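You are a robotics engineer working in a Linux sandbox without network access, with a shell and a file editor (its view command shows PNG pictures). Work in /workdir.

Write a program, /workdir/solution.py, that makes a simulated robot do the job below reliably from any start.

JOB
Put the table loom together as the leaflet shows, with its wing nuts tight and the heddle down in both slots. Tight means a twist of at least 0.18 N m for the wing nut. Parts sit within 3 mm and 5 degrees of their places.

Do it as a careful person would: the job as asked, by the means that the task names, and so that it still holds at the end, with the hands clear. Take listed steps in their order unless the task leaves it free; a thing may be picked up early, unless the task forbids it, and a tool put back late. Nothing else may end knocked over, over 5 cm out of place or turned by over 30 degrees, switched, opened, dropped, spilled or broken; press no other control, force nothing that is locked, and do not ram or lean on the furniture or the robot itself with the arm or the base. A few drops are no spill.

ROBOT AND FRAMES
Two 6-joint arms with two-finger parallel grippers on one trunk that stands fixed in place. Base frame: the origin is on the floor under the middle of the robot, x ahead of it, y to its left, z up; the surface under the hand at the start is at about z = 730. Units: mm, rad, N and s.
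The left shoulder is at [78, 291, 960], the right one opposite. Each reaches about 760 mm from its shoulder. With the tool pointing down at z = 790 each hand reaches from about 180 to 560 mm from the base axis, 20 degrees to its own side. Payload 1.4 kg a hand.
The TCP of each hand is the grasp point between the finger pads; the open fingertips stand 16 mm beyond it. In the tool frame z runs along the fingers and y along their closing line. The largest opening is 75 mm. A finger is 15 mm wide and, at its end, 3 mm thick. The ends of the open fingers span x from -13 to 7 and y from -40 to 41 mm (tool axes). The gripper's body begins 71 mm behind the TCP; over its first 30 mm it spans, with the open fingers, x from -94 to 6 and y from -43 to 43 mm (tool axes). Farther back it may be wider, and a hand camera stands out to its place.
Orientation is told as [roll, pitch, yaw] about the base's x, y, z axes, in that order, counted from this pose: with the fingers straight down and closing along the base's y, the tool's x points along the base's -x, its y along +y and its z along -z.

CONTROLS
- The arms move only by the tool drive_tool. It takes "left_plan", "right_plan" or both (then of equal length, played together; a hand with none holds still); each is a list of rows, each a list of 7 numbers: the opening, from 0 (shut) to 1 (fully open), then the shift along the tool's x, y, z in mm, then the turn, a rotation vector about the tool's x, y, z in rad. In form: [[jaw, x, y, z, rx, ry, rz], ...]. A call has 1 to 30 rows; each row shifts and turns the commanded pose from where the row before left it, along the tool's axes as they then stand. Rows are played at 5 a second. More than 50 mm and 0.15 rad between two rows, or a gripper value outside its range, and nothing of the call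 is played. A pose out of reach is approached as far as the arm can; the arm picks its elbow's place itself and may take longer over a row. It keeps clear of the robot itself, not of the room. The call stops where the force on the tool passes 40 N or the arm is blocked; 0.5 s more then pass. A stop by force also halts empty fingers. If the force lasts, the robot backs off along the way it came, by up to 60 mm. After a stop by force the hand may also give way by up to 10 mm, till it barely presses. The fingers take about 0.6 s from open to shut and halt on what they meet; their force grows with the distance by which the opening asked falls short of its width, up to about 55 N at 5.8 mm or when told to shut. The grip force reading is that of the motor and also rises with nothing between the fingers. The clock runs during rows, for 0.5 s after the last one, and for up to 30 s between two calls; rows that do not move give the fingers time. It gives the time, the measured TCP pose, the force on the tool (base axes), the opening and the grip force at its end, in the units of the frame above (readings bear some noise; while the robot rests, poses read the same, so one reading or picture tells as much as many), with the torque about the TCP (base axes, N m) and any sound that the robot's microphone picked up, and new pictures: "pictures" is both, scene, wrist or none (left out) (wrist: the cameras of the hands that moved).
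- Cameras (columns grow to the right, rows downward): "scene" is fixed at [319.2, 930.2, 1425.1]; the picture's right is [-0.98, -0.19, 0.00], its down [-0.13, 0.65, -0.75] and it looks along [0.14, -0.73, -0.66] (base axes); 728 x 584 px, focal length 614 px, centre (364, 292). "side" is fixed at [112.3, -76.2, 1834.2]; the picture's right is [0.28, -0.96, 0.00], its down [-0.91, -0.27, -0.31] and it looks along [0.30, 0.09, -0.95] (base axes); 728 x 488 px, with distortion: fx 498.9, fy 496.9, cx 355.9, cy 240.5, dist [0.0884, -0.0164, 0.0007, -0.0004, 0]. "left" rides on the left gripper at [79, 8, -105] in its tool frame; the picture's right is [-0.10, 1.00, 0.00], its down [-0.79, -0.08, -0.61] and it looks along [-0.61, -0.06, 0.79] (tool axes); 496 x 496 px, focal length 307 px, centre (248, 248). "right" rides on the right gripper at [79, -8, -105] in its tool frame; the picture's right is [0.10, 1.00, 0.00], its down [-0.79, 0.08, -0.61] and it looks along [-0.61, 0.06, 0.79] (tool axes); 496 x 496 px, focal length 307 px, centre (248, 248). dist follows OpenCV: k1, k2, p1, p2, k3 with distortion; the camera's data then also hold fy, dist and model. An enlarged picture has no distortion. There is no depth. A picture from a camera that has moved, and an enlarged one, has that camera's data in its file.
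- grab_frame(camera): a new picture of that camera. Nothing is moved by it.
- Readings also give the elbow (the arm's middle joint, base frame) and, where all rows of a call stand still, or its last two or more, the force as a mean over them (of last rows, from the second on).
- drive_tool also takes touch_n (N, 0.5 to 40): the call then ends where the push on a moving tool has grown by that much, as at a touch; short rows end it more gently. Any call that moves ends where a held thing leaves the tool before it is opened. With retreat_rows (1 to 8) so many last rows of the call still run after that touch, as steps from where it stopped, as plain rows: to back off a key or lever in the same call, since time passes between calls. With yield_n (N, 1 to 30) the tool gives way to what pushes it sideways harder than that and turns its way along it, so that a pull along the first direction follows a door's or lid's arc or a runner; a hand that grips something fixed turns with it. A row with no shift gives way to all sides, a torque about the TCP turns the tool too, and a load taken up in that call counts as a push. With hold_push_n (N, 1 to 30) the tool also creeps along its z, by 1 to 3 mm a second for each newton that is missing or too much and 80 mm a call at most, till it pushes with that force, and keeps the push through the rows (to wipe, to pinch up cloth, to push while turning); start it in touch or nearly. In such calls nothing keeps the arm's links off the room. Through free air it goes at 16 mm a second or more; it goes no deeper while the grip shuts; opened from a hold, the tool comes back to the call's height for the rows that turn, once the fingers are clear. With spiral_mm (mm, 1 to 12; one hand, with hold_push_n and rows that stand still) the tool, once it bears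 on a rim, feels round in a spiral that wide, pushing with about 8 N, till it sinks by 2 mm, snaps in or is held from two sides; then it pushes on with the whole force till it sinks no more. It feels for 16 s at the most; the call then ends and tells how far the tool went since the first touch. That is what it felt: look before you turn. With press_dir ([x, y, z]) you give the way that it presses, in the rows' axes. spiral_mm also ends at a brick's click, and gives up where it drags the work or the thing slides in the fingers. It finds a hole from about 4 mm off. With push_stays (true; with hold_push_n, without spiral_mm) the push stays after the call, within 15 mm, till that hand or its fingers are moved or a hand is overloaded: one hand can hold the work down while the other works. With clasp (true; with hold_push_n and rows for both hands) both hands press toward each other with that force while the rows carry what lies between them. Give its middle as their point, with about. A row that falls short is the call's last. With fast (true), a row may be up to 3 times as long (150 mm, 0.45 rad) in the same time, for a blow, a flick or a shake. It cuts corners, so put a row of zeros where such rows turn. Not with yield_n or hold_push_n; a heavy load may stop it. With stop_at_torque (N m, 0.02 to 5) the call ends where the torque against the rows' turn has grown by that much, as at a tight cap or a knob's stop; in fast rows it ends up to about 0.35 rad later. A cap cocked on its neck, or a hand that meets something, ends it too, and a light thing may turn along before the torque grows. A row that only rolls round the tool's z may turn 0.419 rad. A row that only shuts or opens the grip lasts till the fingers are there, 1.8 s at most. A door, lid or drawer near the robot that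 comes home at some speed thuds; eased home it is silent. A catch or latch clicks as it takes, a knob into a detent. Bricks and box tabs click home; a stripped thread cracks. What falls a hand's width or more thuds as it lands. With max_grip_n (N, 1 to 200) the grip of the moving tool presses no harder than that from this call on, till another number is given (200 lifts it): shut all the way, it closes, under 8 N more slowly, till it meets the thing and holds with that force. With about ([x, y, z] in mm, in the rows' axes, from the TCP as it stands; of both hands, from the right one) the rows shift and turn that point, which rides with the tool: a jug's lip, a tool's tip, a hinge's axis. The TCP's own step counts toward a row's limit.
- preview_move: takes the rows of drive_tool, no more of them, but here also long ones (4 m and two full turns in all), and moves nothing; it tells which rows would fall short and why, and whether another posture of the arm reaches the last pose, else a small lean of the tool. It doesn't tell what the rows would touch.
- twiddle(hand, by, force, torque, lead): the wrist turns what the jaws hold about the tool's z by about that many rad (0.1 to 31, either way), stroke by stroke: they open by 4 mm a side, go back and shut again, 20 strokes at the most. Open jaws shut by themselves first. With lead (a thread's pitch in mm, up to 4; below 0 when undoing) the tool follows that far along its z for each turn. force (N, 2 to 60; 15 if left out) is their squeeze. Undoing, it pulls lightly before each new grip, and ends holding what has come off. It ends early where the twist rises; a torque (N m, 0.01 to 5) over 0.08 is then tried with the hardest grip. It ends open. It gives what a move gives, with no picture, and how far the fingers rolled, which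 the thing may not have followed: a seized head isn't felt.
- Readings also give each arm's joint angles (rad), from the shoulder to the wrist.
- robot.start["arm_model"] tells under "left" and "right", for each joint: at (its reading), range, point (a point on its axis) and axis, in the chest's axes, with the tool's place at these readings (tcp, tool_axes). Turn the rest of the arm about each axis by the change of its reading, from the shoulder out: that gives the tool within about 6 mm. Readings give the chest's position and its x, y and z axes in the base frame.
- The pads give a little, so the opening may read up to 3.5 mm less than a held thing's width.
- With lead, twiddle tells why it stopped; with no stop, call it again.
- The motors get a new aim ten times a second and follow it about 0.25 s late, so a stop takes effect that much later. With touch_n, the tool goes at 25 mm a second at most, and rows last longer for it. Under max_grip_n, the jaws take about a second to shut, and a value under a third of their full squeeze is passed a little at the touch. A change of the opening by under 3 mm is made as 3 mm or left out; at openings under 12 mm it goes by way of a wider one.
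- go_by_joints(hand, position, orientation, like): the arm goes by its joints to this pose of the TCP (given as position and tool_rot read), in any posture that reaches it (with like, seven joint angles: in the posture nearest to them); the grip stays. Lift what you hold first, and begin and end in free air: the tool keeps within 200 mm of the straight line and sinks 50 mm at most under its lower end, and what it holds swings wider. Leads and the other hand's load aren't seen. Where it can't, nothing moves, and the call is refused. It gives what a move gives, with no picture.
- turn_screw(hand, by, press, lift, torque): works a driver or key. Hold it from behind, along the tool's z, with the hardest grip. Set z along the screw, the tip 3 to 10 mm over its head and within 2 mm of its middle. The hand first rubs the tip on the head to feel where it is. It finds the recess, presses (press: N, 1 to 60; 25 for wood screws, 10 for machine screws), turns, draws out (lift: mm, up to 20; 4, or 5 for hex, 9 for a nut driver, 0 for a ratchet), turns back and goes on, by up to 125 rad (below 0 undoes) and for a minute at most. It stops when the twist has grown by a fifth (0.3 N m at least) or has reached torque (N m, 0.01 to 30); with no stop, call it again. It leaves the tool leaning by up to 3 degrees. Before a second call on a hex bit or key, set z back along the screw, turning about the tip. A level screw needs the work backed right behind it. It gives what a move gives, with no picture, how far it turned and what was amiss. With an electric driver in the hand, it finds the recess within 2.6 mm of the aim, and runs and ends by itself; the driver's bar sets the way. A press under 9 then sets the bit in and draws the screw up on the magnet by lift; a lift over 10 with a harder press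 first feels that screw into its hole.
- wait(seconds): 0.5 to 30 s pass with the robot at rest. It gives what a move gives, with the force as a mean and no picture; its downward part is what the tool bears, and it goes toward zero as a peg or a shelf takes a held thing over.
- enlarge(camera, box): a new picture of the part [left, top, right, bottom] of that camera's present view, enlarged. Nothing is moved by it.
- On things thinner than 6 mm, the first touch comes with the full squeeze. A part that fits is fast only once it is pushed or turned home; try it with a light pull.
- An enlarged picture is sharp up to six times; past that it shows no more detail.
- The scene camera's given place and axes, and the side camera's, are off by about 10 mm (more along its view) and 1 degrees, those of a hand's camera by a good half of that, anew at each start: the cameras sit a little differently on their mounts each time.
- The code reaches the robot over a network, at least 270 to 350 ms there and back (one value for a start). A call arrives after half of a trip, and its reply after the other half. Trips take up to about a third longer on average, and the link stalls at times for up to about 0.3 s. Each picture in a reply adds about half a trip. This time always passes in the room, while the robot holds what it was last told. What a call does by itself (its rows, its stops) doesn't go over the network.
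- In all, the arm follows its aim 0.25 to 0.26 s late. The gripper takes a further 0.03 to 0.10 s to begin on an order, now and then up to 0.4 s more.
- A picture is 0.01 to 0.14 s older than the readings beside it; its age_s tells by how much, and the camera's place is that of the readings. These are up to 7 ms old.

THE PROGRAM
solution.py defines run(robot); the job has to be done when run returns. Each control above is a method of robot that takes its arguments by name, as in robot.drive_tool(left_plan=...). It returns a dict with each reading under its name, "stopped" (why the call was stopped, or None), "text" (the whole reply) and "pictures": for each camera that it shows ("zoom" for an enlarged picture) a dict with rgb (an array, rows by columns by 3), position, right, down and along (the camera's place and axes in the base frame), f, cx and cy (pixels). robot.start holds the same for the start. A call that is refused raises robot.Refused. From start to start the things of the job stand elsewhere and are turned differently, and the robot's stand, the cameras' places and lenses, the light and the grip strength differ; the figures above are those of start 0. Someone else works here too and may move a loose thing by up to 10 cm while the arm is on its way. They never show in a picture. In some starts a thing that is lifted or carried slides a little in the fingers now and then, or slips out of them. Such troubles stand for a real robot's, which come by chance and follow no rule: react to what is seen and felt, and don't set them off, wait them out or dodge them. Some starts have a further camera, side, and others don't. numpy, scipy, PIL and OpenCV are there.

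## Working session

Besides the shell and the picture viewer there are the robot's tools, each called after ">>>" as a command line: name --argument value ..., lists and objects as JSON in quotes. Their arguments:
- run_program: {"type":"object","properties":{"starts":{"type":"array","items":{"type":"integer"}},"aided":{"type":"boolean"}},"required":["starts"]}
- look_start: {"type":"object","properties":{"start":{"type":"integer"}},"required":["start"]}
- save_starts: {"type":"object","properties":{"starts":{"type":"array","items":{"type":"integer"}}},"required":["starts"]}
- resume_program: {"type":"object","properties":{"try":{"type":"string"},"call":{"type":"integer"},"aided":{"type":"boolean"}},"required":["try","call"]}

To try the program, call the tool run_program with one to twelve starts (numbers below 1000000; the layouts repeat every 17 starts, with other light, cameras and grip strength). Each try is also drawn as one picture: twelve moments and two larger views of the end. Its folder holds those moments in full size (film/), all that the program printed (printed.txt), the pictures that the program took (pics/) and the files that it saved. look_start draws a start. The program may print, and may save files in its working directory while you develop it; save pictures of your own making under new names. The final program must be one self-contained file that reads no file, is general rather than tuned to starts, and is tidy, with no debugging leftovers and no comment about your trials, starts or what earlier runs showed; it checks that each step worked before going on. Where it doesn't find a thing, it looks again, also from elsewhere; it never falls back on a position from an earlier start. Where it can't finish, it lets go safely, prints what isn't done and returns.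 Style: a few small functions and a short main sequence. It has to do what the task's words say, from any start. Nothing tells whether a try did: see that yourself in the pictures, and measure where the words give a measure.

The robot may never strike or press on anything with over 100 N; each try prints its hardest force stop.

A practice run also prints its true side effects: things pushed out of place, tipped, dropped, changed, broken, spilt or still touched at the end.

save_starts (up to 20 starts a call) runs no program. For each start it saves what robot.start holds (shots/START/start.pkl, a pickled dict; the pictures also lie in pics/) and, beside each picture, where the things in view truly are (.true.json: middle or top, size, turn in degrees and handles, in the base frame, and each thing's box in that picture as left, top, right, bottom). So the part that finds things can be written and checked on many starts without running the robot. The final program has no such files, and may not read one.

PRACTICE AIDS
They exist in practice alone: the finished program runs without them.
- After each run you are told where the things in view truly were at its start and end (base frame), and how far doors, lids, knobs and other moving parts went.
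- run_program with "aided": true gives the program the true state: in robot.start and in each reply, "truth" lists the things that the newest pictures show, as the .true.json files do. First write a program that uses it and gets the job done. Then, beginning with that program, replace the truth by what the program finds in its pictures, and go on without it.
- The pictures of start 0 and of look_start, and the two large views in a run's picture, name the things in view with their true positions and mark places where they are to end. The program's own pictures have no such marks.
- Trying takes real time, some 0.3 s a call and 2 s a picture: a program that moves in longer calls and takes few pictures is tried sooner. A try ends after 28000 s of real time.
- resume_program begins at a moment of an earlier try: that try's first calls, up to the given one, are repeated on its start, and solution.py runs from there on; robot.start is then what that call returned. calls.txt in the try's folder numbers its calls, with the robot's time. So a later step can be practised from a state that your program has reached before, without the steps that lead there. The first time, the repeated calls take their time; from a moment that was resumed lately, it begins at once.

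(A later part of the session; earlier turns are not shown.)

```bash
cd /workdir && sed -n 420,900p solution.py
```

```text
    for view in views:
        i, weight = outline(view, shape, T, [*others, *hand_of(view, shape)])
        if len(i):
            u, n, J = linearise(view, shape, T, i, pivot)
            lines = cv2.remap(view.ridges(blur), np.float32(u + np.tensordot(moves, J, 1)), None, cv2.INTER_LINEAR)
            total += np.maximum(lines[..., 0] * (n[:, 0] ** 2 - n[:, 1] ** 2) + lines[..., 1] * 2 * n[:, 0] * n[:, 1], 0) @ weight
    return total


def search(views, shape, start, spread, span, pivot=None, others=()):
    """Like fit, but first tries a grid of moves within the span. Gives the pose, its quality and a score."""
    pivot, steps = start if pivot is None else pivot, np.repeat((1, 1.3 / shape.radius), 3)
    moves = np.array(list(product(*(np.arange(-n, n + 1) for n in np.rint(span / steps))))) * steps
    scores = agreement(views, shape, start, moves, pivot, others, 2.0) - norm(moves / spread) ** 2 / 2
    fits = []
    for _ in range(5):
        best = moves[scores.argmax()]
        scores[norm((moves - best)[:, :3]) < 2.9] = -np.inf
        T, quality, _ = fit(views, shape, start, spread, pivot, others, (3, 2.5, 2, 2, 1.5, 1.5),
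                            guess=pivot @ twist(best) @ inv(pivot) @ start)
        odds = norm(untwist(inv(pivot) @ T @ inv(start) @ pivot) / spread) ** 2 / 2
        fits.append((T, quality, agreement(views, shape, T, np.zeros((1, 6)), pivot, others, 1.0)[0] - odds))
    return max(fits, key=lambda r: r[2])


# ---------------------------------------------------------------- arms

class Chain:
    """An arm's kinematics: base yaw, three pitch joints, wrist yaw and roll."""
    JOINTS = [0, 1, 3, 4, 5, 6]
    AXES = np.eye(3)[[2, 1, 1, 1, 0, 2]]
    ZERO = np.array([0, 0, 0, 0, PI / 2, 0])

    def __init__(self, start, side):
        model = start["arm_model"][side]
        chest = frame(start["chest position"], np.array(start["chest axes"]).T)
        self.low, self.high = np.array(model["range"])[self.JOINTS].T
        self.links, T = [], np.eye(4)
        sense = model["axis"][0][2]
        angles = (np.array(model["at"])[self.JOINTS] - self.ZERO) * (sense, 1, 1, 1, sense, sense)
        used = [(1, 1, 1), (1, 0, 1), (0, 0, 1), (1, 0, 1), (0, 0, 1), (0, 0, 0)]
        for point, axis, angle, mask in zip(np.array(model["point"])[self.JOINTS], self.AXES, angles, used):
            self.links.append(apply(inv(T), point) * mask)
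            T = T @ frame(self.links[-1], rot(axis * angle))
        self.tool = frame(apply(inv(T), model["tcp"]))
        self.chest, self.foot = chest, apply(chest, self.links[0])
        self.low[2] = self.straight()

    def frames(self, q):
        out = [self.chest]
        for link, axis, angle in zip(self.links, self.AXES, q - self.ZERO):
            out.append(out[-1] @ frame(link, rot(axis * angle)))
        return out[1:]

    def fk(self, q):
        return self.frames(q)[-1] @ self.tool

    def ik(self, X, least=0.0):
        """Joint angles for a pose; beyond the reach the elbow comes out with the least bend."""
        W = inv(self.chest) @ X @ inv(self.tool)
        x, y, z = W[:3, 3] - self.links[0]
        base = np.arctan2(y, x)
        R = rot((0, 0, -base)) @ W[:3, :3]
        pitch = np.arctan2(R[0, 2], R[2, 2]) % (2 * PI)
        r = np.hypot(x, y) - self.links[1][0] - self.links[4][2] * np.sin(pitch)
        z -= self.links[1][2] + self.links[4][2] * np.cos(pitch)
        upper, fore = norm(self.links[2]), norm(self.links[3])
        bend = np.arccos(np.clip((r * r + z * z - upper ** 2 - fore ** 2) / (2 * upper * fore), -1, np.cos(least)))
        shoulder = np.arctan2(r, z) - np.arctan2(fore * np.sin(bend), upper + fore * np.cos(bend))
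        elbow = bend + self.straight()
        return np.array([base, shoulder, elbow, pitch - shoulder - elbow,
                         PI / 2 - np.arcsin(R[1, 2]), np.arctan2(R[1, 0], R[1, 1])])

    def straight(self):
        return np.arctan2(-self.links[3][0], self.links[3][2])

    def slack(self, q):
        """How far the joints are from their limits and the elbow from straight."""
        return min((q - self.low).min(), (self.high - q).min(), (q[2] - self.straight() - 0.2) / 2)

    def levers(self, q):
        """The lever of the hand's weight about each joint, in units of 100 mm."""
        frames = self.frames(q)
        centre = apply(frames[-1], self.tool[:3, 3] * (0, 0, 0.4))
        arms = [(F[:3, :3] @ axis, centre - F[:3, 3]) for F, axis in zip(frames, self.AXES)]
        return np.array([a[1] * d[0] - a[0] * d[1] for a, d in arms]) / 100


class Arm:
    """An arm with its camera. Poses are true ones: the calibrated errors are allowed for."""
    FRICTION = np.array([3.5, 11, 8, 6, 3, 6]) * 1e-3
    SPREAD = np.r_[[0.015] * 3, [0.05] * 3, [0.003] * 3, 13, 4, 4, 3, 3, 6, [0.007] * 3]
    GUARD = np.array([(x, y * s, z, r) for s in SIDES for x, y, z, r in  # balls that the robot keeps off itself
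                      [(-6, 42, -7, 17), (-5, 46, -53, 25), (-83, 51, -56, 21), (-2, 46, -76, 25),
                       (110, 12, -118, 0), (-42, 0, -137, 47), (-33, 0, -192, 39)]])

    def __init__(self, robot, side):
        self.robot, self.side, self.chain = robot, side, Chain(robot.start, side)
        self.errors = np.zeros(18)  # joint offsets, flex of the pitch joints, foot, camera mount
        self.jaw = self.jaw_sent = 1.0
        self.lead, self.white = np.zeros(6), np.zeros(3)
        self.read(robot.start)
        self.optics = robot.start["pictures"][side]
        self.lens = inv(self.chain.fk(self.q)) @ camera_pose(self.optics)
        self.anchor()

    def read(self, reply):
        R = Rotation.from_euler("xyz", reply[self.side + "_tool_rot"]).as_matrix() @ DOWN
        self.q = self.chain.ik(frame(reply[self.side + "_position"], R))
        self.reply, self.gap = reply, reply[self.side + "_finger_gap"]

    def anchor(self):
        """Takes the present reading as the goal."""
        self.goal, self.command = self.q, self.chain.fk(self.q)

    def trim(self):
        """After a move through free air: takes up most of the lasting error between command and reading."""
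        reading = self.chain.fk(self.q + self.lead)
        self.command = between(self.command, reading, 0.6 * (norm(rotvec(inv(reading) @ self.command)) < 0.08))

    def slip(self, q):
        return self.errors[:6] + np.r_[0, self.errors[6:9], 0, 0] * self.chain.levers(q)

    def pose(self, q=None):
        q = self.q if q is None else q
        return frame(self.errors[9:12]) @ self.chain.fk(q + self.slip(q))

    def mount(self):
        return self.lens @ twist(self.errors[12:])

    def joints(self, X):
        q = self.chain.ik(frame(-self.errors[9:12]) @ X, 0.13)
        return q - self.slip(q)

    def slack(self, X):
        """How far a pose is from the limits of the joints and of the reach."""
        q = self.chain.ik(frame(-self.errors[9:12]) @ X)
        return min(self.chain.slack(q - self.errors[:6]), self.chain.slack(q))

    def bend(self, X):
        """How far the elbow is from straight at a pose."""
        return self.joints(X)[2] - self.chain.straight()

    def limits(self):
        """The joints' ranges as they are read. The stops lie at the true angles."""
        return self.chain.low - np.minimum(self.errors[:6], 0), self.chain.high - np.maximum(self.errors[:6], 0)

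    def leeway(self, X):
        """How far the robot reckons the hand to be from its shelf and from this arm's foot."""
        if X[0, 3] > 400:
            return 100.0
        c = apply(self.chain.fk(self.joints(X)), self.GUARD[:, :3])
        gaps = np.array([(c[:, 0] - 156, c[:, 2] - 863), (norm(c[:, :2] - self.chain.foot[:2]) - 60, c[:, 2] - 1025)])
        return (np.hypot(*np.maximum(gaps, 0).swapaxes(0, 1)) + np.minimum(gaps.max(1), 0) - self.GUARD[:, 3]).min()

    def bones(self, q):
        """Points along the forearm and about the hand."""
        corners = [F[:3, 3] for F in self.chain.frames(q)[2:5]]
        return np.vstack([*np.linspace(corners[:-1], corners[1:], 6), apply(self.chain.fk(q), self.GUARD[:, :3])])

    def row(self, q):
        moving = np.abs(q - self.goal) > 4e-4
        self.lead = np.where(moving, np.sign(q - self.goal) * self.FRICTION, self.lead)
        last, self.command, self.goal = self.command, self.chain.fk(q + self.lead), q
        return [float(v) for v in (self.jaw, *untwist(inv(last) @ self.command))]

    def follow(self, path, rest=1, swing=0.105, **options):
        """Sets the fingers, then drives through joint goals, leading each joint by its friction. True if not stopped."""
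        rows = [[float(self.jaw)] + [0.0] * 6] if self.jaw != self.jaw_sent else []
        self.jaw_sent = self.jaw
        low, high = self.limits()
        for q in np.clip([*path, *[path[-1]] * rest], low + 0.03, high - 0.03):
            start, step = self.goal, inv(self.command) @ self.chain.fk(q)
            way = 300 * abs(q[0] - start[0]) + norm(step[:3, 3])
            count = int(max(way / 320, np.abs(q - start).max(), norm(rotvec(step))) / swing) + 1
            rows += [self.row(start + (q - start) * (i + 1) / count) for i in range(count)]
        return all(self.drive(rows[i:i + 30], **options) for i in range(0, len(rows), 30))

    def drive(self, rows, **options):
        try:
            self.read(self.robot.drive_tool(**{self.side + "_plan": rows}, **options))
        except self.robot.Refused as refusal:
            self.anchor()
            raise Trouble(f"a move was refused ({refusal})") from refusal
        if self.reply["stopped"] or "out of reach" in self.reply["text"]:
            self.anchor()
            return False
        return True

    def straight(self, start, end, step=10.0):
        count = int(max(norm(end[:3, 3] - start[:3, 3]) / step, norm(rotvec(inv(start) @ end)) / 0.1)) + 1
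        return [self.joints(between(start, end, (i + 1) / count)) for i in range(count)]

    def move(self, X, step=10.0, **options):
        """Goes to a pose along a straight line, step mm in a row."""
        return self.follow(self.straight(self.pose(self.goal), X, step), **options)

    def miss(self):
        """The way from where the tool is to its goal."""
        return (self.pose(self.goal) - self.pose())[:3, 3]

    def grip(self, width, force=200):
        self.jaw = float(np.clip(width / 75, 0, 1))
        self.follow([self.goal], rest=2, max_grip_n=force)

    def snap(self, box=None):
        if box is None:
            picture = self.robot.grab_frame(camera=self.side)["pictures"][self.side]
        else:
            picture = self.robot.enlarge(camera=self.side, box=[int(v) for v in box])["pictures"]["zoom"]
        self.q = self.chain.ik(camera_pose(picture) @ inv(self.lens))
        return picture


# ---------------------------------------------------------------- calibration

def white_of(views):
    """The camera's colour cast, from the commonest tint among the bright pixels."""
    pixels = np.log(np.vstack([v.rgb[:200:3, ::3].reshape(-1, 3) for v in views]) + 10.0)
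    pixels = pixels[(pixels.min(1) > np.log(90)) & (pixels.max(1) < np.log(260))]
    pixels -= pixels.mean(1, keepdims=True)
    white = np.zeros(3)
    for radius in (0.16, 0.1, 0.06, 0.04):
        white = np.median(pixels[norm(pixels - white) < radius], axis=0)
    return white


def sight(view, T, H, noise):
    """A measured camera pose in the frame of the thing seen, and the matrix that weighs its error."""
    covariance = np.linalg.inv(H) + np.diag(np.repeat(noise, 3) ** 2)
    return view, inv(T) @ view.pose, np.linalg.cholesky(np.linalg.inv(covariance)).T


def adjust(arms, bed, bed_sights, hand_sights):
    """Finds the arms' errors and the bed's pose that explain the sights best."""
    def residual(x):
        for arm, errors in zip(arms, x[3:].reshape(2, -1)):
            arm.errors = errors * Arm.SPREAD
        T = shift(x[0], x[1], TABLE, x[2] / 100)
        misses = [W @ untwist(inv(T @ C) @ v.arm.pose(v.q) @ v.arm.mount()) for v, C, W in bed_sights]
        misses += [W @ untwist(inv(C) @ v.arm.mount()) for v, C, W in hand_sights]
        return np.concatenate([x[3:], *(m / (1 + m @ m / 16) ** 0.25 for m in misses)])

    start = np.concatenate([(*bed[:2, 3], 100 * yaw_of(bed)), *(a.errors / Arm.SPREAD for a in arms)])
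    x = least_squares(residual, start, method="lm", max_nfev=300, xtol=1e-6, ftol=1e-4).x
    residual(x)
    return shift(x[0], x[1], TABLE, x[2] / 100)


def bed_sights(views, bed):
    spread, sights = [15] * 3 + [0.06] * 3, []
    for view in views:
        view.update()
        rough = fit([view], SHAPES["bed top"], bed, spread, view.pose, (), (30, 24, 18, 12, 8, 6, 4, 3), "pale")[0]
        T, quality, H = max((fit([view], SHAPES["bed"], X, spread, view.pose, (), (4, 3, 2, 2, 1.5, 1.2, 1, 1))
                             for X in (rough, bed)), key=lambda r: r[1])
        if quality > 0.55:
            sights.append(sight(view, T, H, (0.7, 0.002)))
    return sights


def hand_sight(view):
    hand, spread = hand_shape(round(view.gap)), [3, 3, 5, 0.007, 0.007, 0.007]
    T = fit([view], hand, view.tool, spread, view.pose, (), (20, 16, 12, 8, 5, 3), "black floor")[0]
    T, quality, H = fit([view], hand, T, spread, view.pose)
    return quality, sight(view, T, H, (0.3, 0.003))


def facing(views, bed):
    """The bed's pose, turned so that its red mark and its brass pins are where they belong."""
    def marks(T):
        spots = [("red", (0, -100), 20), ("brass", (66, -39), 28), ("brass", (-66, -39), 28)]
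        return sum(overhead(views, colour, apply(T, table_grid(at, (10, 10))), z).sum() for colour, at, z in spots)
    return max(bed, bed @ shift(yaw=PI), key=marks)


# ---------------------------------------------------------------- finding parts

LOOKS = {  # main colours, further colours at the rim, and the heights between which the body lies
    "bed top": ("pale", "", 18, 20), "loom": ("pale wood red brown", "", 18, 20),
    "shuttle": ("red teal", "brown", 6, 16), "riser": ("black", "", 2, 14),
    "rail": ("wood", "pale", 6, 18), "beam": ("red", "brown", 6, 16), "nut": ("brass", "wood", 2, 14),
    "block": ("brown", "red", 8, 34), "heddle": ("wood", "", 56, 68),
}
LOOKS |= {form: LOOKS[kind] for form, kind in KIND.items()}
COUNTS = {"shuttle": 1, "riser": 4, "rail": 2, "beam": 2, "nut": 4, "block": 2, "heddle": 1}
CELL = 2.5
LYING = (6, 6, 0.1, 0.001, 0.001, 0.25)


def table_grid(centre, half):
    axes = [np.arange(c - h, c + h, CELL) for c, h in zip(centre, half)]
    return np.stack(np.meshgrid(*axes, [0.0], indexing="ij"), 3)[:, :, 0]


GRID = table_grid((510, 80), (370, 640))


def overhead(views, colours, grid, z):
    """How much of these colours the views show at a level, as if seen from straight above."""
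    total, weights, points = 0, 0.01, grid + (0, 0, z)
    for view in views:
        u, ray = np.float32(view.project(points)), points - view.pose[:3, 3]
        steep = (ray[..., 2] ** 2 / (ray * ray).sum(2)) ** 3
        weight = cv2.remap(view.clear(), u, None, cv2.INTER_LINEAR) * steep
        total, weights = total + weight * cv2.remap(view.share(colours), u, None, cv2.INTER_LINEAR), weights + weight
    return np.float32(total / weights)


def silhouette(things, grid, margin):
    """The cells of a grid that the things cover from above, grown by a margin."""
    mask = np.zeros(grid.shape[:2], np.uint8)
    for shape, T, *_ in things:
        for solid in shape.solids:
            corners = np.int32((apply(T, solid) - grid[0, 0])[:, 1::-1] / CELL * 16)
            cv2.fillConvexPoly(mask, cv2.convexHull(corners), 1, shift=4)
    size = 2 * int(margin / CELL) + 1
    return np.float32(cv2.dilate(mask, cv2.getStructuringElement(cv2.MORPH_ELLIPSE, (size, size))))


def footprint(shape, yaw, margin):
    """A shape's silhouette as a filter kernel."""
    half = CELL * int((norm(shape.skin[:, :2]).max() + 20) / CELL)
    return silhouette([(shape, shift(yaw=yaw))], table_grid((1e-3, 1e-3), (half + 1e-3, half + 1e-3)), margin)


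def candidates(kind, views, level, count, free=1, colours=None):
    """The likeliest poses of a kind: its colour within its outline, and none around it."""
    (main, _, low, high), shape = LOOKS[kind], SHAPES[kind]
    level += STAND * (kind == "heddle")
    own = sum(overhead(views, colours or main, GRID, level + z) for z in (low, high)) / 2
    on_table = level == TABLE and kind in COUNTS and not colours
    around = overhead(views, "table", GRID, TABLE + high / 2) if on_table else 1 - own
    yaws = [0.0] if kind == "riser" else np.arange(0, PI, min(0.26, 7 / shape.radius))
    scores = []
    for yaw in yaws:
        inside, near, far = (footprint(shape, yaw, margin) for margin in (0, 5, 13))
        scores.append(cv2.filter2D(own * free, -1, inside / inside.sum(), borderType=cv2.BORDER_CONSTANT)
                      * cv2.filter2D(around, -1, (far - near) / (far - near).sum(), borderType=cv2.BORDER_CONSTANT))
    score, turn, found = np.max(scores, 0), np.argmax(scores, 0), []
    while len(found) < count and score.max() > 0.08:
        at = np.unravel_index(score.argmax(), score.shape)
        found.append((shift(*GRID[at][:2], level, yaws[turn[at]]), score[at]))
        local = np.abs(apply(inv(found[-1][0]), GRID)[..., :2])
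        score[(local < np.abs(shape.skin[:, :2]).max(0) + 12).all(2)] = 0
    return found


def best_views(views, kind, T, count):
    def worth(view):
        ray = T[:3, 3] - view.pose[:3, 3]
        return outline(view, SHAPES[kind], T, ())[1].sum() * ray[2] ** 2 / norm(ray) ** 3
    return sorted(views, key=worth, reverse=True)[:count]


def match(kind, views, T, others=(), colours=None):
    """Fits a lying part that is roughly at T. Gives the pose and how well colour and edges agree."""
    shape, colours, results = SHAPES[kind], colours or " ".join(LOOKS[kind][:2]), []
    for yaw in np.arange(4) * PI / 4 if kind in ("nut", "block") else [0]:
        X = T @ shift(yaw=yaw)
        if kind == "heddle":
            X, agree, _ = fit(views, shape, X, LYING[:5] + (0.05,), others=others, reaches=(8, 6, 4, 3, 2, 2))
        else:
            X, agree, _ = fit(views, shape, X, LYING, others=others, reaches=(8, 6, 4, 3, 3, 2), colour=colours)
        results.append((agree, X))
    agree, X = max(results, key=lambda r: r[0])
    X, quality, _ = fit(views, shape, X, LYING, others=others, reaches=(3, 2, 2))
    return X, np.sqrt(agree * quality)


def find(views, wanted, free, level, least, vain):
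    """Kinds and poses of wanted parts at a level, on free cells of the grid, if seen at least that well; the best first.

    Where little is asked, they are also sought by mere warmth of colour, as tinted light calls for.
    vain tells how often a kind has been sought at a place without success.
    """
    scored = []
    for kind, colours in product(wanted, (None, "warm")[:1 + (least < 0.3)]):
        for T, score in candidates(kind, views, level, wanted[kind] + 4, free, colours) if wanted[kind] else []:
            X, quality = match(kind, best_views(views, kind, T, 3), T, (), colours)
            scored.append((quality ** 0.7 * score ** 0.3 * 0.85 ** vain(kind, X), kind, X))
    return [(kind, X) for quality, kind, X in sorted(scored, key=lambda r: -r[0]) if quality > least]


# ---------------------------------------------------------------- the bench

SURVEY = [(215, 400, 1000, 0), (370, 400, 1020, 0.1), (430, 370, 1060, 0.45),
          (430, 130, 1060, 0.45), (360, 130, 1010, 0.1), (215, 130, 1000, 0)]
BED_VIEWS = [(330, 0, 0), (290, 1.3, 0), (300, 0, 0.5), (360, -0.6, 0.2), (290, -1.3, 0)]
CRUISE = TABLE + 118


def raised(T, z):
    return shift(z=z) @ T


def flat(T, z=TABLE):
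    return shift(*T[:2, 3], z, yaw_of(T))


def turns(count):
    return np.array([shift(yaw=2 * PI * i / count) for i in range(count)])


def reachable(arm, X):
    """X, moved level as far as is needed to bring it into reach and clear of the robot."""
    inward = (arm.chain.foot - X[:3, 3])[:2]
    for _ in range(50):
        q = arm.joints(X)
        if q[2] < arm.chain.straight() + 0.2 or q[3] > arm.limits()[1][3] - 0.06:
            X = shift(*(4 * np.sign(q[1]) * inward / norm(inward))) @ X
        elif arm.leeway(X) < 6:
            X = shift(4) @ X
        else:
            break
    return X


def aimed(arm, target, distance, turn, lean, roll=0.0):
    """A tool pose from which the camera has the target in the clear part of its picture."""
    out = target - arm.chain.foot
    R = rot((0, 0, np.arctan2(out[1], out[0]) + turn)) @ rot((0, -lean, 0)) @ rot((0, 0, roll)) @ DOWN
    return frame(target - R @ (arm.lens[:3, 3] + distance * np.array([-0.34, 0, 0.94])), R)


def top_pose(arm, target, distance, roll, lean):
    """The steepest pose in reach for a look at the target, or None."""
    poses = (aimed(arm, target, distance, 0, lean + more, roll) for more in np.arange(0, 1.0, 0.1))
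    return next((X for X in poses if arm.slack(X) > 0.08), None)


def side_pose(arm, T, other=None):
    """The best pose for a look at the long side of a part at T, clear of the other arm, or None."""
    target = T[:3, 3] + (0, 0, 20)
    body = np.vstack([other.bones(other.q) + (0, 0, z) for z in (-100, -50, 0, 50)]) if other else np.zeros((1, 3))

    def worth(X):
        ray = (X @ arm.lens)[:3, 3] - target
        gap = min(cdist(arm.bones(q), body).min() for q in np.linspace(arm.q, arm.joints(X), 6))
        return abs(ray @ T[:3, 1]) / norm(ray) - norm(ray) / 1500 + min(0, gap - 165) / 60

    poses = [aimed(arm, target, *way) for way in product(range(300, 550, 60), np.arange(-4, 5) / 4, (0, 0.2, 0.4, 0.6))]
    best = max((X for X in poses if arm.slack(X) > 0.1 and arm.leeway(X) > 10 and X[0, 3] > 150), key=worth, default=None)
    return best if best is not None and worth(best) > -0.15 else None


def home(arm):
    side = np.sign(arm.chain.foot[1])
    return tool_pose((200, 430 * side, 1000), 0.6 * side)


def cruise(arm, X, load=()):
    """Goes to X over everything on the table. The load is given as points in the tool frame."""
    points = np.vstack([*hand_shape(75, True).solids, *load])

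    def high(T):
        return reachable(arm, raised(T, max(0, CRUISE - apply(T, points)[:, 2].min())))

    for _ in range(3):
        start = arm.pose(arm.goal)
        a, b = arm.joints(high(start)), arm.joints(high(X))
        across = [arm.joints(high(arm.pose(q))) for q in np.linspace(a, b, int(np.abs(b - a).max() / 0.085) + 2)]
        if arm.follow(arm.straight(start, high(start), 25) + across[1:] + arm.straight(high(X), X, 25)):
            return arm.trim()
        if arm.reply["stopped"]:
            break
        if norm((arm.pose() - X)[:3, 3]) < 20:
            return
    raise Trouble("the arm was stopped on its way")


def look(arm, T=None, half=None):
    """A view from where the arm is; with T, an enlarged one that reaches half mm around T."""
    if T is None:
        return View(arm, arm.snap())
    x, y, z = apply(inv(arm.pose() @ arm.mount()), T[:3, 3])
    size = np.clip(arm.optics["f"] * half / z, 42, 248)
    u = np.clip(np.array([x, y]) / z * arm.optics["f"] + 248, size, 496 - size)
    return View(arm, arm.snap(np.r_[u - size, u + size]))
```

```bash
cd /workdir && sed -n 900,1400p solution.py
```

```text
class Part:
    """A thing on the table: its kind, its pose, and its seat on the bed once it is there."""

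    def __init__(self, kind, pose):
        self.kind, self.seat, self.tight, self.on_stand = kind, None, False, kind == "heddle"
        self.moves = self.tightenings = 0
        self.lay(kind, pose)

    def lay(self, form, pose):
        """Notes how the part lies. Its form is its kind, or else a fallen one of that kind."""
        self.form, self.shape, self.pose, self.fallen = form, SHAPES[form], pose, form != self.kind
        self.symmetry = 1 if self.fallen else 16 if form == "riser" else 2

    def update(self, T):
        """Of the poses that look the same as T, takes the one nearest to the old one."""
        change = yaw_of(self.pose) - yaw_of(T)
        self.pose = flat(T, T[2, 3]) @ shift(yaw=change - wrap(change, 2 * PI / self.symmetry) * (self.form != "riser"))


class Bench:
    """The arms and all that is known about the things in front of them."""

    def __init__(self, robot):
        self.arms = [Arm(robot, "left"), Arm(robot, "right")]
        self.parts, self.bed = [], Part("bed", np.eye(4))
        self.loom, self.bare, self.mishaps, self.phantoms = self.bed.shape, None, [], []
        self.busy, self.carried = None, None  # the arm at work; the plan for what it holds
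        self.watcher = None  # the other arm, while it looks on

    def loose(self, *kinds):
        return [p for p in self.parts if p.seat is None and p.kind in (kinds or COUNTS)]

    def seated(self, *kinds):
        return [p for p in self.parts if p.seat is not None and p.kind in (kinds or COUNTS)]

    def things(self, *but):
        """Shape, pose and a margin of doubt for the bed, the parts and the heddle's stand."""
        stands = [(SHAPES["stand"], flat(p.pose), 1.0) for p in self.parts if p.on_stand and p not in but]
        return stands + [(p.shape, p.pose, 1.0) for p in (self.bed, *self.parts) if p not in but]

    def set_bed(self, T):
        self.bed.pose = flat(T)
        for part in self.seated():
            part.pose = self.bed.pose @ part.seat

    def fix(self, part, seat):
        """Notes that a part is in a seat, or with None that it is not. Firm ones serve as landmarks."""
        part.seat = seat
        self.set_bed(self.bed.pose)
        firm = [(p.shape, p.seat) for p in self.seated("shuttle", "riser", "rail", "beam", "block")]
        self.loom = joined([(self.bed.shape, np.eye(4)), *firm])

    def lose(self, part, why="is not where it should be"):
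        self.parts.remove(part)
        self.phantoms.append(part)
        self.fix(part, None)
        raise Trouble(f"the {part.kind} {why}")

    def vain(self, kind, T):
        return sum(p.kind == kind and norm((p.pose - T)[:2, 3]) < 25 for p in self.phantoms)

    def doubt(self, arm, X):
        """What speaks against a pose: the mishaps that the arm has had in or near it."""
        return sum(2 * np.exp(-(norm((X - M)[:2, 3]) / 40) ** 2 - (norm(rotvec(inv(M) @ X)) / 0.4) ** 2)
                   for other, M in self.mishaps if other is arm)

    def park(self, arm):
        self.travel(arm, home(arm))
        self.busy = None

    def travel(self, arm, X):
        """Goes to X once the other arm is out of the way."""
        watcher, self.watcher = self.watcher, None
        if watcher:
            cruise(watcher, home(watcher))
        if self.busy not in (None, arm):
            self.park(self.busy)
        self.busy = arm
        cruise(arm, X, [apply(self.carried.held, self.carried.part.shape.skin)] if self.carried else [])

    def watch(self, T):
        """Has the idle arm look on from the side at the long part that goes to T, if there is room for it."""
        arm = next(arm for arm in self.arms if arm is not self.busy)
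        X = side_pose(arm, T, self.busy)
        if X is not None:
            self.watcher, arm.jaw = arm, 1.0
            cruise(arm, X)

    def views(self, arm, poses):
        found = []
        for X in poses:
            if X is not None:
                self.travel(arm, reachable(arm, X))
                found.append(look(arm))
        return found

    def survey(self, arm, attempt):
        """Views of an arm's half of the table; each attempt takes them from somewhat elsewhere."""
        side, ahead, aside = np.sign(arm.chain.foot[1]), 25 - 25 * np.cos(2 * attempt), 30 * np.sin(1.2 * attempt)
        arm.jaw = 1.0
        return self.views(arm, [tool_pose((x + ahead, y * side + 50 + aside, z), 0, tilt) for x, y, z, tilt in SURVEY])

    def circle_bed(self, arm, ways):
        return self.views(arm, [top_pose(arm, self.bed.pose[:3, 3] + (0, 0, 18), *way) for way in ways])

    def spot_bed(self, views):
        """Finds the bed by its colours, turned as nearly as before as its outline allows."""
        kind = "loom" if self.seated("rail") else "bed top"
        spots = candidates(kind, views, TABLE, 1)
        if not spots:
            raise Trouble("the bed is not found")
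        T = spots[0][0]
        if self.bare is not None:
            T = T @ shift(yaw=PI / 2 * round((yaw_of(self.bed.pose) - yaw_of(T)) / (PI / 2)))
        return flat(fit(views, SHAPES[kind], T, (20, 20, 1, 0.004, 0.004, 0.2), None, (), (30, 24, 18, 12), LOOKS[kind][0])[0])

    def calibrate(self, views):
        """Calibrates the arms and their cameras on the bare bed, and so finds its exact pose."""
        hands = []
        for arm in self.arms:
            own = [v for v in views if v.arm is arm]
            arm.white = white_of(own)
            hands += [s for _, s in sorted(map(hand_sight, own), key=lambda r: -r[0])[:2]]
        self.set_bed(self.spot_bed(views))
        views = views + [view for arm in self.arms[::-1] for view in self.circle_bed(arm, BED_VIEWS)]
        for ways in (turns(4)[:2], turns(1), turns(1)):
            sights, bed = max(((bed_sights(views, T), T) for T in self.bed.pose @ ways), key=lambda r: len(r[0]))
            if len(sights) < 6:
                raise Trouble("the bed is not found")
            bed = adjust(self.arms, bed, sights, hands)
            for view in views:
                view.update()
            self.set_bed(facing(views, bed))
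        if min(sum(view.arm is arm for view, *_ in sights) for arm in self.arms) < 4:
            raise Trouble("a camera does not show the bed well enough")

    def see_loom(self, views, hiding=()):
        """The bed's pose as these views show it, with their small errors of height and tilt, or None."""
        others = [*((p.shape, p.pose, 1.5) for p in self.seated("nut", "heddle")), *hiding]
        T, quality, _ = search(views, self.loom, self.bed.pose, (4, 4, 3, 0.012, 0.012, 0.012), (12, 12, 0, 0, 0, 0.024),
                               frame(views[0].tool[:3, 3]), others)
        return T if quality > 0.3 else None

    def locate(self, views, hiding=()):
        T = self.see_loom(views, hiding)
        if T is None:
            raise Trouble("the bed is not where it was")
        self.set_bed(T)
        return T

    def refind_bed(self, views):
        """Finds the bed again, near its last place or else where its colours are."""
        view = best_views(views, "bed", self.bed.pose, 1)
        spread, span = (12, 12, 5, 0.02, 0.02, 0.06), (16, 16, 0, 0, 0, 0.07)
        fits = [search(view, self.loom, T, spread, span) for T in (self.bed.pose, self.spot_bed(views))]
        self.set_bed(max(fits, key=lambda r: r[2])[0])
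        self.locate(view)

    def missing(self, kind):
        return COUNTS[kind] - sum(p.kind == kind for p in self.parts)

    def confirm(self, part):
        """Has a closer look at a doubtful find, and so drops it if nothing is there."""
        arm, level = min(self.arms, key=lambda arm: distance(arm, part.pose)), part.pose[2, 3]
        X = top_pose(arm, part.pose[:3, 3], 300, 0, 0)
        if X is not None:
            self.travel(arm, reachable(arm, X))
            with suppress(Trouble):
                inspect(self, arm, part, 0.35)
            part.pose = flat(part.pose, level)

    def gather(self, views):
        """Finds the parts that are missing: on the table, else on the bed, and nuts also on the beams."""
        def cover(parts, margin=0):
            return silhouette([(p.shape, p.pose) for p in parts], GRID, margin)

        for (least, wary), level in product(((0.38, False), (0.2, True), (0.17, False)), (0, 20, 68)):
            wanted = {kind: self.missing(kind) for kind in COUNTS}
            area = (1 - silhouette(self.things(self.bed), GRID, 0)) * (cover([self.bed]) == (level > 0))
            if level == 68:
                wanted, area = {"nut": wanted["nut"]}, cover(self.seated("beam"), 14) * (1 - cover(self.seated("nut")))
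            for kind, T in find(views, wanted, area, TABLE + level, least, self.vain):
                cells = silhouette([(SHAPES["heddle on stand" if kind == "heddle" else kind], T)], GRID, 0)
                if self.missing(kind) and (cells * area).sum() > 0.75 * cells.sum():
                    self.parts.append(Part(kind, T))
                    area = area * (1 - cells)
                    if wary:
                        self.confirm(self.parts[-1])
        for nut, at in product(self.loose("nut"), BOLTS):
            on_bed = inv(self.bed.pose) @ nut.pose
            if norm(on_bed[:3, 3] - (*at, 68)) < 7:
                self.fix(nut, shift(*at, 72, yaw_of(on_bed)))

    def explore(self, attempt):
        """Looks the table over for the bed, the loose parts and bare places."""
        for arm in self.arms:
            self.park(arm)
        views = [view for arm in self.arms for view in self.survey(arm, attempt)]
        if self.bare is None:
            self.calibrate(views)
        else:
            views += self.circle_bed(self.busy, BED_VIEWS[:3])
            self.refind_bed(views)
        self.parts = [p for p in self.parts if p.pose[2, 3] > TABLE + 15 or p.fallen or (p.kind == "heddle" and not p.on_stand)]
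        self.gather(views)
        table = overhead(views, "table", GRID, TABLE) - overhead(views, "edge", GRID, TABLE) / 2
        self.bare = np.maximum(cv2.GaussianBlur(table, (0, 0), 1) > 0.45, silhouette(self.things(), GRID, 22))


# ---------------------------------------------------------------- choosing grasps

SEATS = {  # the leaflet's steps: places on the bed, and the height above them at which a part engages
    "shuttle": ([shift(0, -39, 20)], 14),
    "riser": ([shift(*at, 20) for at in BOLTS], 59),
    "rail": ([shift(105 * a, 0, 34, PI / 2) for a in SIDES], 45),
    "beam": ([shift(0, 85 * a, 52) for a in SIDES], 27),
    "nut": ([shift(*at, 74) for at in BOLTS], 5),
    "block": ([shift(105 * a, 0, 52, PI / 2) for a in SIDES], 14),
    "heddle": ([shift(0, 0, 30)], 14),
}
GRIPS = {  # height of the pinch, and its offsets toward the camera, the best first
    "shuttle": (7, (20, 0, -20)), "riser": (6, (0,)), "rail": (8, (25, 40, 10, -15)), "beam": (7, (36, 50, 15, -20, -50)),
    "nut": (5.5, (0,)), "wing": (15.5, (14,)), "block": (18, (0,)), "heddle": (60, (48, 65)),
    "fallen shuttle": (20, (0, 25, -25)), "fallen rail": (19.5, (36, -36)), "fallen beam": (21, (0, 30, -30)),
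    "fallen riser": (12, (0,)), "fallen block": (11, (0,)), "fallen nut": (5.5, (0,)), "upset nut": (5, (0,)),
}
TILTS = (0, 0.15, 0.3, 0.45, 0.6, -0.2, -0.4)
STEEP = (0.75, 0.88)
LEANS = (0.15, -0.15, 0.3, -0.3, 0.45, -0.45, 0.6, -0.6)
PINCH = shift(1, 0, -10)


class Grasp:
    """Where the tool is in a part's frame, how wide and deep it takes the part, and how awkward that is."""

    def __init__(self, kind, offset, tilt, yaw, lean):
        skin = SHAPES[kind].skin[SHAPES[kind].skin[:, 2] > GRIPS[kind][0] - 4.5]
        G = shift(-offset, 0, GRIPS[kind][0], yaw) @ frame(R=rot((lean, 0, 0))) @ tool_pose((0, 0, 0), 0, tilt) @ PINCH
        self.width, self.least = np.ptp(apply(inv(G), skin)[:, 1]), 0.8 * np.ptp(skin[:, 1])
        self.opening = min(75, self.width + {"heddle": 36, "wing": 16, "fallen beam": 24}.get(kind, 20))
        wide, shut = ([apply(G, tip)[:, 2].min() for tip in hand_shape(round(gap)).solids[:2]] for gap in (self.opening, self.width))
        self.pose, self.depth = raised(G, max(0, 1.2 - min(wide))), skin[:, 2].max() - max(1.2, min(wide))
        self.dip = max(0, 1.2 - min(wide)) - max(0, 1.2 - min(shut))  # leaning fingers can go deeper as they close
        self.bite = SHAPES[kind].solids[0][:, 2].max() - max(shut) - max(0, 1.2 - min(shut))
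        self.cost = 0.15 * GRIPS[kind][1].index(offset) + 1.5 * abs(tilt) + 6 * abs(lean) + abs(np.sin(2 * yaw)) + 0.2 * abs(yaw)
        self.cost = {"heddle": self.cost / 3.5, "wing": 3 + self.cost / 5}.get(kind, self.cost)  # these need slack above all
        self.cost += 6 * (kind == "nut" and self.width > 20)  # pads that meet the wings askew flick the nut away
        self.settled = self  # leaning pads may turn the part flat against them
        if lean and kind != "wing":
            self.settled = Grasp(kind, offset, tilt, yaw, 0)


@cache
def grasps(kind, rough):
    """The grasps of a kind. Rough ones only serve to move a part about on the table."""
    small = SHAPES[kind].radius < 60
    yaws = [0, PI / 2] if kind == "block" else [0]
    if rough and kind in ("nut", "block"):
        yaws += [step * PI / 8 for step in (1, -1, 2, -2, 3, -3)]
    tilts, leans = TILTS + STEEP * rough, LEANS[:4 if small else None] * rough
    if kind == "heddle":  # it has no other place to stand, and the camera must see its end
        tilts, leans = TILTS[:4], LEANS
    elif kind in FALLS:
        yaws, leans = [0, PI], ()
    found = [Grasp(kind, *way) for way in product(GRIPS[kind][1], tilts, yaws, (0, *leans))]
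    found = [grasp for grasp in found if grasp.bite > 3]
    if rough and kind == "nut":  # the pads lie along the slanting edges of the nearer wing, which reaches farthest
        found += [Grasp("wing", 14, tilt, side * PI / 2 + yaw, -side * lean)
                  for tilt, side, yaw, lean in product(STEEP, SIDES, (0, 0.2, -0.2), (0.58, 0.66))]
    return found


def ease(arm, X, rise):
    """The arm's slack at X and that far above it; ample slack counts no more than enough."""
    slack = arm.slack(X)
    return slack if slack < 0 else min(slack, arm.slack(raised(X, rise)), (arm.leeway(X) - 4) / 100, 0.3)


def room(X, gap, things):
    """The least distance between the hand at X and the table or a thing."""
    hand = hand_shape(round(gap), True)
    return min([apply(X, hand.skin)[:, 2].min() - TABLE + 1, *(clearance(hand, X, *t[:2]) for t in things)])


class Plan:
    """An arm, a grasp, and the poses in which a part is taken up and put down."""

    def __init__(self, arm, part, grasp, source, target, cost):
        self.arm, self.part, self.grasp, self.source, self.target, self.cost = arm, part, grasp, source, target, cost
        self.gripped = self.held = None  # the part's pose in the tool frame: when it was taken, and as last seen

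    def to(self, target, cost):
        return Plan(self.arm, self.part, self.grasp, self.source, target, self.cost + cost)

    def ease(self, pose, rise):
        return min(ease(self.arm, pose @ grasp.pose, rise) for grasp in {self.grasp, self.grasp.settled})

    def bend(self, pose):
        return self.arm.bend(pose @ self.grasp.pose)

    def has_room(self, bench, pose, more=()):
        things = [*bench.things(self.part), (self.part.shape, pose), *more]
        return room(raised(pose, 3) @ self.grasp.pose, self.grasp.opening, things) > 3.5


def takes(bench, part, pose, rough=False):
    """The ways in which an arm reaches the part at that pose, without a target yet; the best first."""
    found = []
    for arm, grasp, turn in product(bench.arms, grasps(part.form, rough), turns(part.symmetry)):
        slack = ease(arm, pose @ turn @ grasp.pose, 10) if distance(arm, pose) < 800 else 0
        if slack > 0.02:
            found.append(Plan(arm, part, grasp, pose @ turn, None,
                              grasp.cost + 0.24 / slack - 0.8 + bench.doubt(arm, pose @ turn @ grasp.pose)))
    return sorted(found, key=lambda p: p.cost)


def direct_plan(bench, part, pose, seat):
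    """The best way to bring a part from that pose to a seat in one go, or None."""
    targets = bench.bed.pose @ seat @ turns(16 if part.kind in ("riser", "nut") else 2)
    found, tried = [], set()
    for take in takes(bench, part, pose):
        if found and take.cost > found[0].cost:
            break
        if (take.arm, take.grasp) not in tried and take.has_room(bench, take.source):
            tried.add((take.arm, take.grasp))
            slacks = [take.ease(T, SEATS[part.kind][1] + 14) for T in targets]
            plans = [take.to(T, 0.05 * abs(take.arm.joints(X)[5]) + 0.6 * np.log(0.3 / slack) + bench.doubt(take.arm, X))
                     for T, X, slack in zip(targets, targets @ take.grasp.pose, slacks) if slack > 0.05]
            found += islice((p for p in sorted(plans, key=lambda p: p.cost) if p.has_room(bench, p.target)), 1)
            found.sort(key=lambda p: p.cost)
    return found[0] if found else None


def free_spots(bench, part, avoid=()):
    """Poses in which the part would lie on bare table, clear of everything else."""
    taken, spots = np.maximum(1 - bench.bare, silhouette([*bench.things(part), *avoid], GRID, 8)), []
    for yaw in np.arange(8) * PI / 8:
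        blocked = cv2.filter2D(taken, -1, footprint(part.shape, yaw, 18))[::8, ::8]
        spots += [shift(x, y, TABLE, yaw + half) for x, y, _ in GRID[::8, ::8][blocked < 2] for half in (0, PI)]
    return spots


def distance(arm, T):
    return norm((T[:3, 3] - arm.chain.foot)[:2])


def drop_spots(bench, take, spots, user):
    """The spots at which a taken part can be put down, those handiest for the next user first."""
    spots = sorted(spots, key=lambda T: abs(distance(user, T) - 370) + 0.5 * abs(distance(take.arm, T) - 400))
    return (T for T in spots if distance(take.arm, T) < 700 and take.ease(T, 25) > 0.12 and take.has_room(bench, T))


def service(arm, kind, place):
    """The arm's slack when it puts a part in at that place with the best of the plainer grasps."""
    return max(ease(arm, place @ turn @ grasp.pose, SEATS[kind][1] + 14) - grasp.cost / 20
               for grasp, turn in product(grasps(kind, False), turns(2)) if grasp.cost < 1.2)


def relay_plan(bench, part, seat, avoid=()):
    """The best way to move a part to a free spot from which its seat is easier to reach, or None."""
    place = bench.bed.pose @ seat
    user = max(bench.arms, key=lambda arm: service(arm, part.kind, place) - distance(arm, place) / 1e4)
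    spots, found = free_spots(bench, part, avoid) if part.kind != "heddle" else [], []
    for take in islice((t for t in takes(bench, part, part.pose, True) if t.has_room(bench, t.source)), 4):
        for T in islice(drop_spots(bench, take, spots, user), 0, 30, 3):
            onward = direct_plan(bench, part, T, seat)
            found.append(take.to(T, (onward.cost if onward else 1.5 + distance(user, T) / 100) - take.ease(T, 25)))
    return min(found, key=lambda p: p.cost, default=None)


def righting_plan(bench, part):
    """The best way to put a fallen part down so that it drops onto its base, or else on its side at a handier spot, or None."""
    spots, (side, _, _, most) = free_spots(bench, part), FALLS[part.form]
    ways = [take for take in takes(bench, part, part.pose, True) if take.has_room(bench, take.source)]
    for roll, take in product((0.7 * most, most, FALLS["fallen " + part.kind][0], side), ways):
        tipped = raised(rolled(part.form, roll), 5 * (roll < side)) @ inv(rolled(part.form))
        if room(raised(tipped, TABLE) @ take.grasp.pose, take.grasp.opening, ()) > 1:
            for T in drop_spots(bench, take, [spot @ tipped for spot in spots], take.arm):
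                return take.to(T, 0)
    return None


# ---------------------------------------------------------------- picking and placing

def spot(view, form, shape, guess, span, others):
    """Seeks a lying part within span mm of a guess, and of where its colour is. Gives pose, quality and score."""
    spread = (0.6 * span, 0.6 * span, 0.1 if shape is SHAPES["heddle"] else 4, 0.001, 0.001, 0.25)
    return max((search([view], shape, X, spread, (span, span, 0, 0, 0, 4 / shape.radius), None, others)
                for X in (guess, match(form, [view], guess, others)[0])), key=lambda r: r[2])


def inspect(bench, arm, part, least=0.0):
    """Measures a lying part from where the arm is, unless other things hide it. A poor fit may mean that it has tipped."""
    others, view, shape = bench.things(part), look(arm), part.shape
    shown, whole = (outline(view, shape, part.pose, hiding)[1].sum() for hiding in (others, ()))
    if shown < 0.4 * whole or (view.rgb[:300].max(2) < 12).mean() > 0.3:  # the robot's own body may darken the lens
        return
    shape, fits = SHAPES["heddle on stand"] if part.on_stand else shape, []
    for z, span in (0, 8), (-10, 8), (10, 8), (0, 32):  # at full stretch the arm's place is less sure
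        fits.append(spot(view, part.form, shape, raised(part.pose, z), span, others))
        T, quality, _ = max(fits, key=lambda r: r[2])
        if quality > (0.35 if distance(arm, part.pose) < 560 else 0.5):
            break
    small = shape.radius < 60
    close = look(arm, T, shape.radius + 15) if small else view

    def refined(shape, X):
        return fit([close], shape, X, (5, 5, 3, 0.001, 0.001, 0.25), None, others, (8, 6, 4, 3, 2, 2, 1.5)[0 if small else 4:])[:2]

    X, sharp = refined(shape, T) if small else (T, quality)
    forms = [form for form, kind in [(part.kind, part.kind), *KIND.items()] if kind == part.kind and form != part.form]
    if sharp < 0.55 and forms:
        Y, rival, form = max(((*refined(SHAPES[form], spot(view, form, SHAPES[form], part.pose @ turn, 10, others)[0]), form)
                              for form, turn in product(forms, turns(8 if small else 2))), key=lambda r: r[1])
        if rival > max(0.42, sharp + 0.1):
            part.lay(form, flat(Y, part.pose[2, 3]))
            raise Trouble(f"the {part.kind} has tipped over")
    if quality + sharp < 0.56 or sharp < least:
        bench.lose(part)
    part.update(X if sharp > 0.25 else T)


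def stroke(arm, X, depth):
    """Rises, comes straight down on X and goes on by depth. Alike strokes meet alike friction."""
    here, top = arm.pose(arm.goal), reachable(arm, raised(X, 14))
    a, b = (reachable(arm, raised(T, max(top[2, 3], here[2, 3]) - T[2, 3])) for T in (here, top))
    path = arm.straight(here, a, 6) + arm.straight(a, b, 12) + arm.straight(b, top, 9) + [arm.joints(top)]
    arm.follow(path + arm.straight(top, X, 4) + arm.straight(X, raised(X, -depth), 3))


def count_move(part):
    part.moves += 1
    if part.moves > 6:
        raise Trouble(f"the {part.kind} gets no nearer to its place")


def review(bench, plan):
    """Measures the part that is to be taken. Gives the plan up if the part lies well off it or at the end of the reach."""
    part = plan.part
    inspect(bench, plan.arm, part)
    T = flat(part.pose, plan.source[2, 3])
    if part.moves < 4 and (norm((T - plan.source)[:2, 3]) > 25 or plan.bend(T) < min(0.44, plan.bend(plan.source) - 0.1)):
        part.pose = T
        raise Misplan(f"the {part.kind} does not lie where it was seen")


def hover(bench, plan):
    """Brings the open fingers to just above the part, correcting by sight. Gives the arm's lag there, in free air."""
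    arm, part, grasp, lag = plan.arm, plan.part, plan.grasp, np.zeros(3)
    part.pose, arm.jaw = plan.source, 1.0
    bench.travel(arm, reachable(arm, raised(part.pose @ grasp.pose, grasp.depth + 45)))
    review(bench, plan)
    arm.jaw = grasp.opening / 75
    for _ in range(3):
        stroke(arm, reachable(arm, frame(lag) @ raised(part.pose @ grasp.pose, grasp.depth + 18)), 8)
        lag = np.clip(lag + 0.8 * (arm.miss() - lag), -25, 25)
        review(bench, plan)
        if norm((part.pose @ grasp.pose - arm.pose())[:2, 3]) < 7:
            break
    return lag


def reach_for(bench, plan):
    """Brings the open fingers down around the part, correcting by sight."""
    arm, part, grasp = plan.arm, plan.part, plan.grasp
    aim = lag = hover(bench, plan)
    level = max(part.pose[2, 3], plan.source[2, 3] - 3)
    for _ in range(4):
        stroke(arm, frame(aim) @ raised(part.pose @ grasp.pose, grasp.depth), grasp.depth)
        short = (arm.pose() - part.pose @ grasp.pose)[2, 3] - 1.5  # the table may stop the fingertips early
        part.pose = raised(part.pose, np.clip(short, 0, max(0, level + 6 - part.pose[2, 3])) * (part.kind != "heddle"))
        inspect(bench, arm, part)
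        miss = (part.pose @ grasp.pose - arm.pose())[:3, 3]
        if norm(miss[:2]) < 1.8 + part.shape.radius / 50 and abs(miss[2]) < 3:
            return
        aim = np.clip(aim + 0.8 * (arm.miss() - aim), lag - (8, 8, max(2, lag[2])), lag + (8, 8, 15))
    if norm(miss) > 6:
        raise Trouble(f"the hand does not get at the {part.kind}")


def pick(bench, plan):
    """Takes the part and lifts it."""
    arm, part, grasp = plan.arm, plan.part, plan.grasp
    count_move(part)
    reach_for(bench, plan)
    if grasp.dip > 1:
        arm.jaw = (grasp.width + 4) / 75
        arm.move(raised(arm.pose(arm.goal), -grasp.dip - 3), step=3)
    miss = untwist(inv(arm.pose()) @ part.pose @ grasp.pose)
    plan.gripped = plan.held = twist(miss * (1, 0, 1, 0, 1, 0)) @ inv(grasp.pose)
    arm.grip(0, 200 if grasp.settled is grasp or part.shape.radius > 60 else 10)
    if arm.gap < grasp.least:
        let_go(bench, arm, grasp.opening)
        raise Trouble(f"the fingers have missed the {part.kind}")
    bench.carried, part.on_stand = plan, False
    arm.move(reachable(arm, raised(part.pose @ grasp.pose, 35)), step=6)
    arm.grip(0)
    settle(plan)
```

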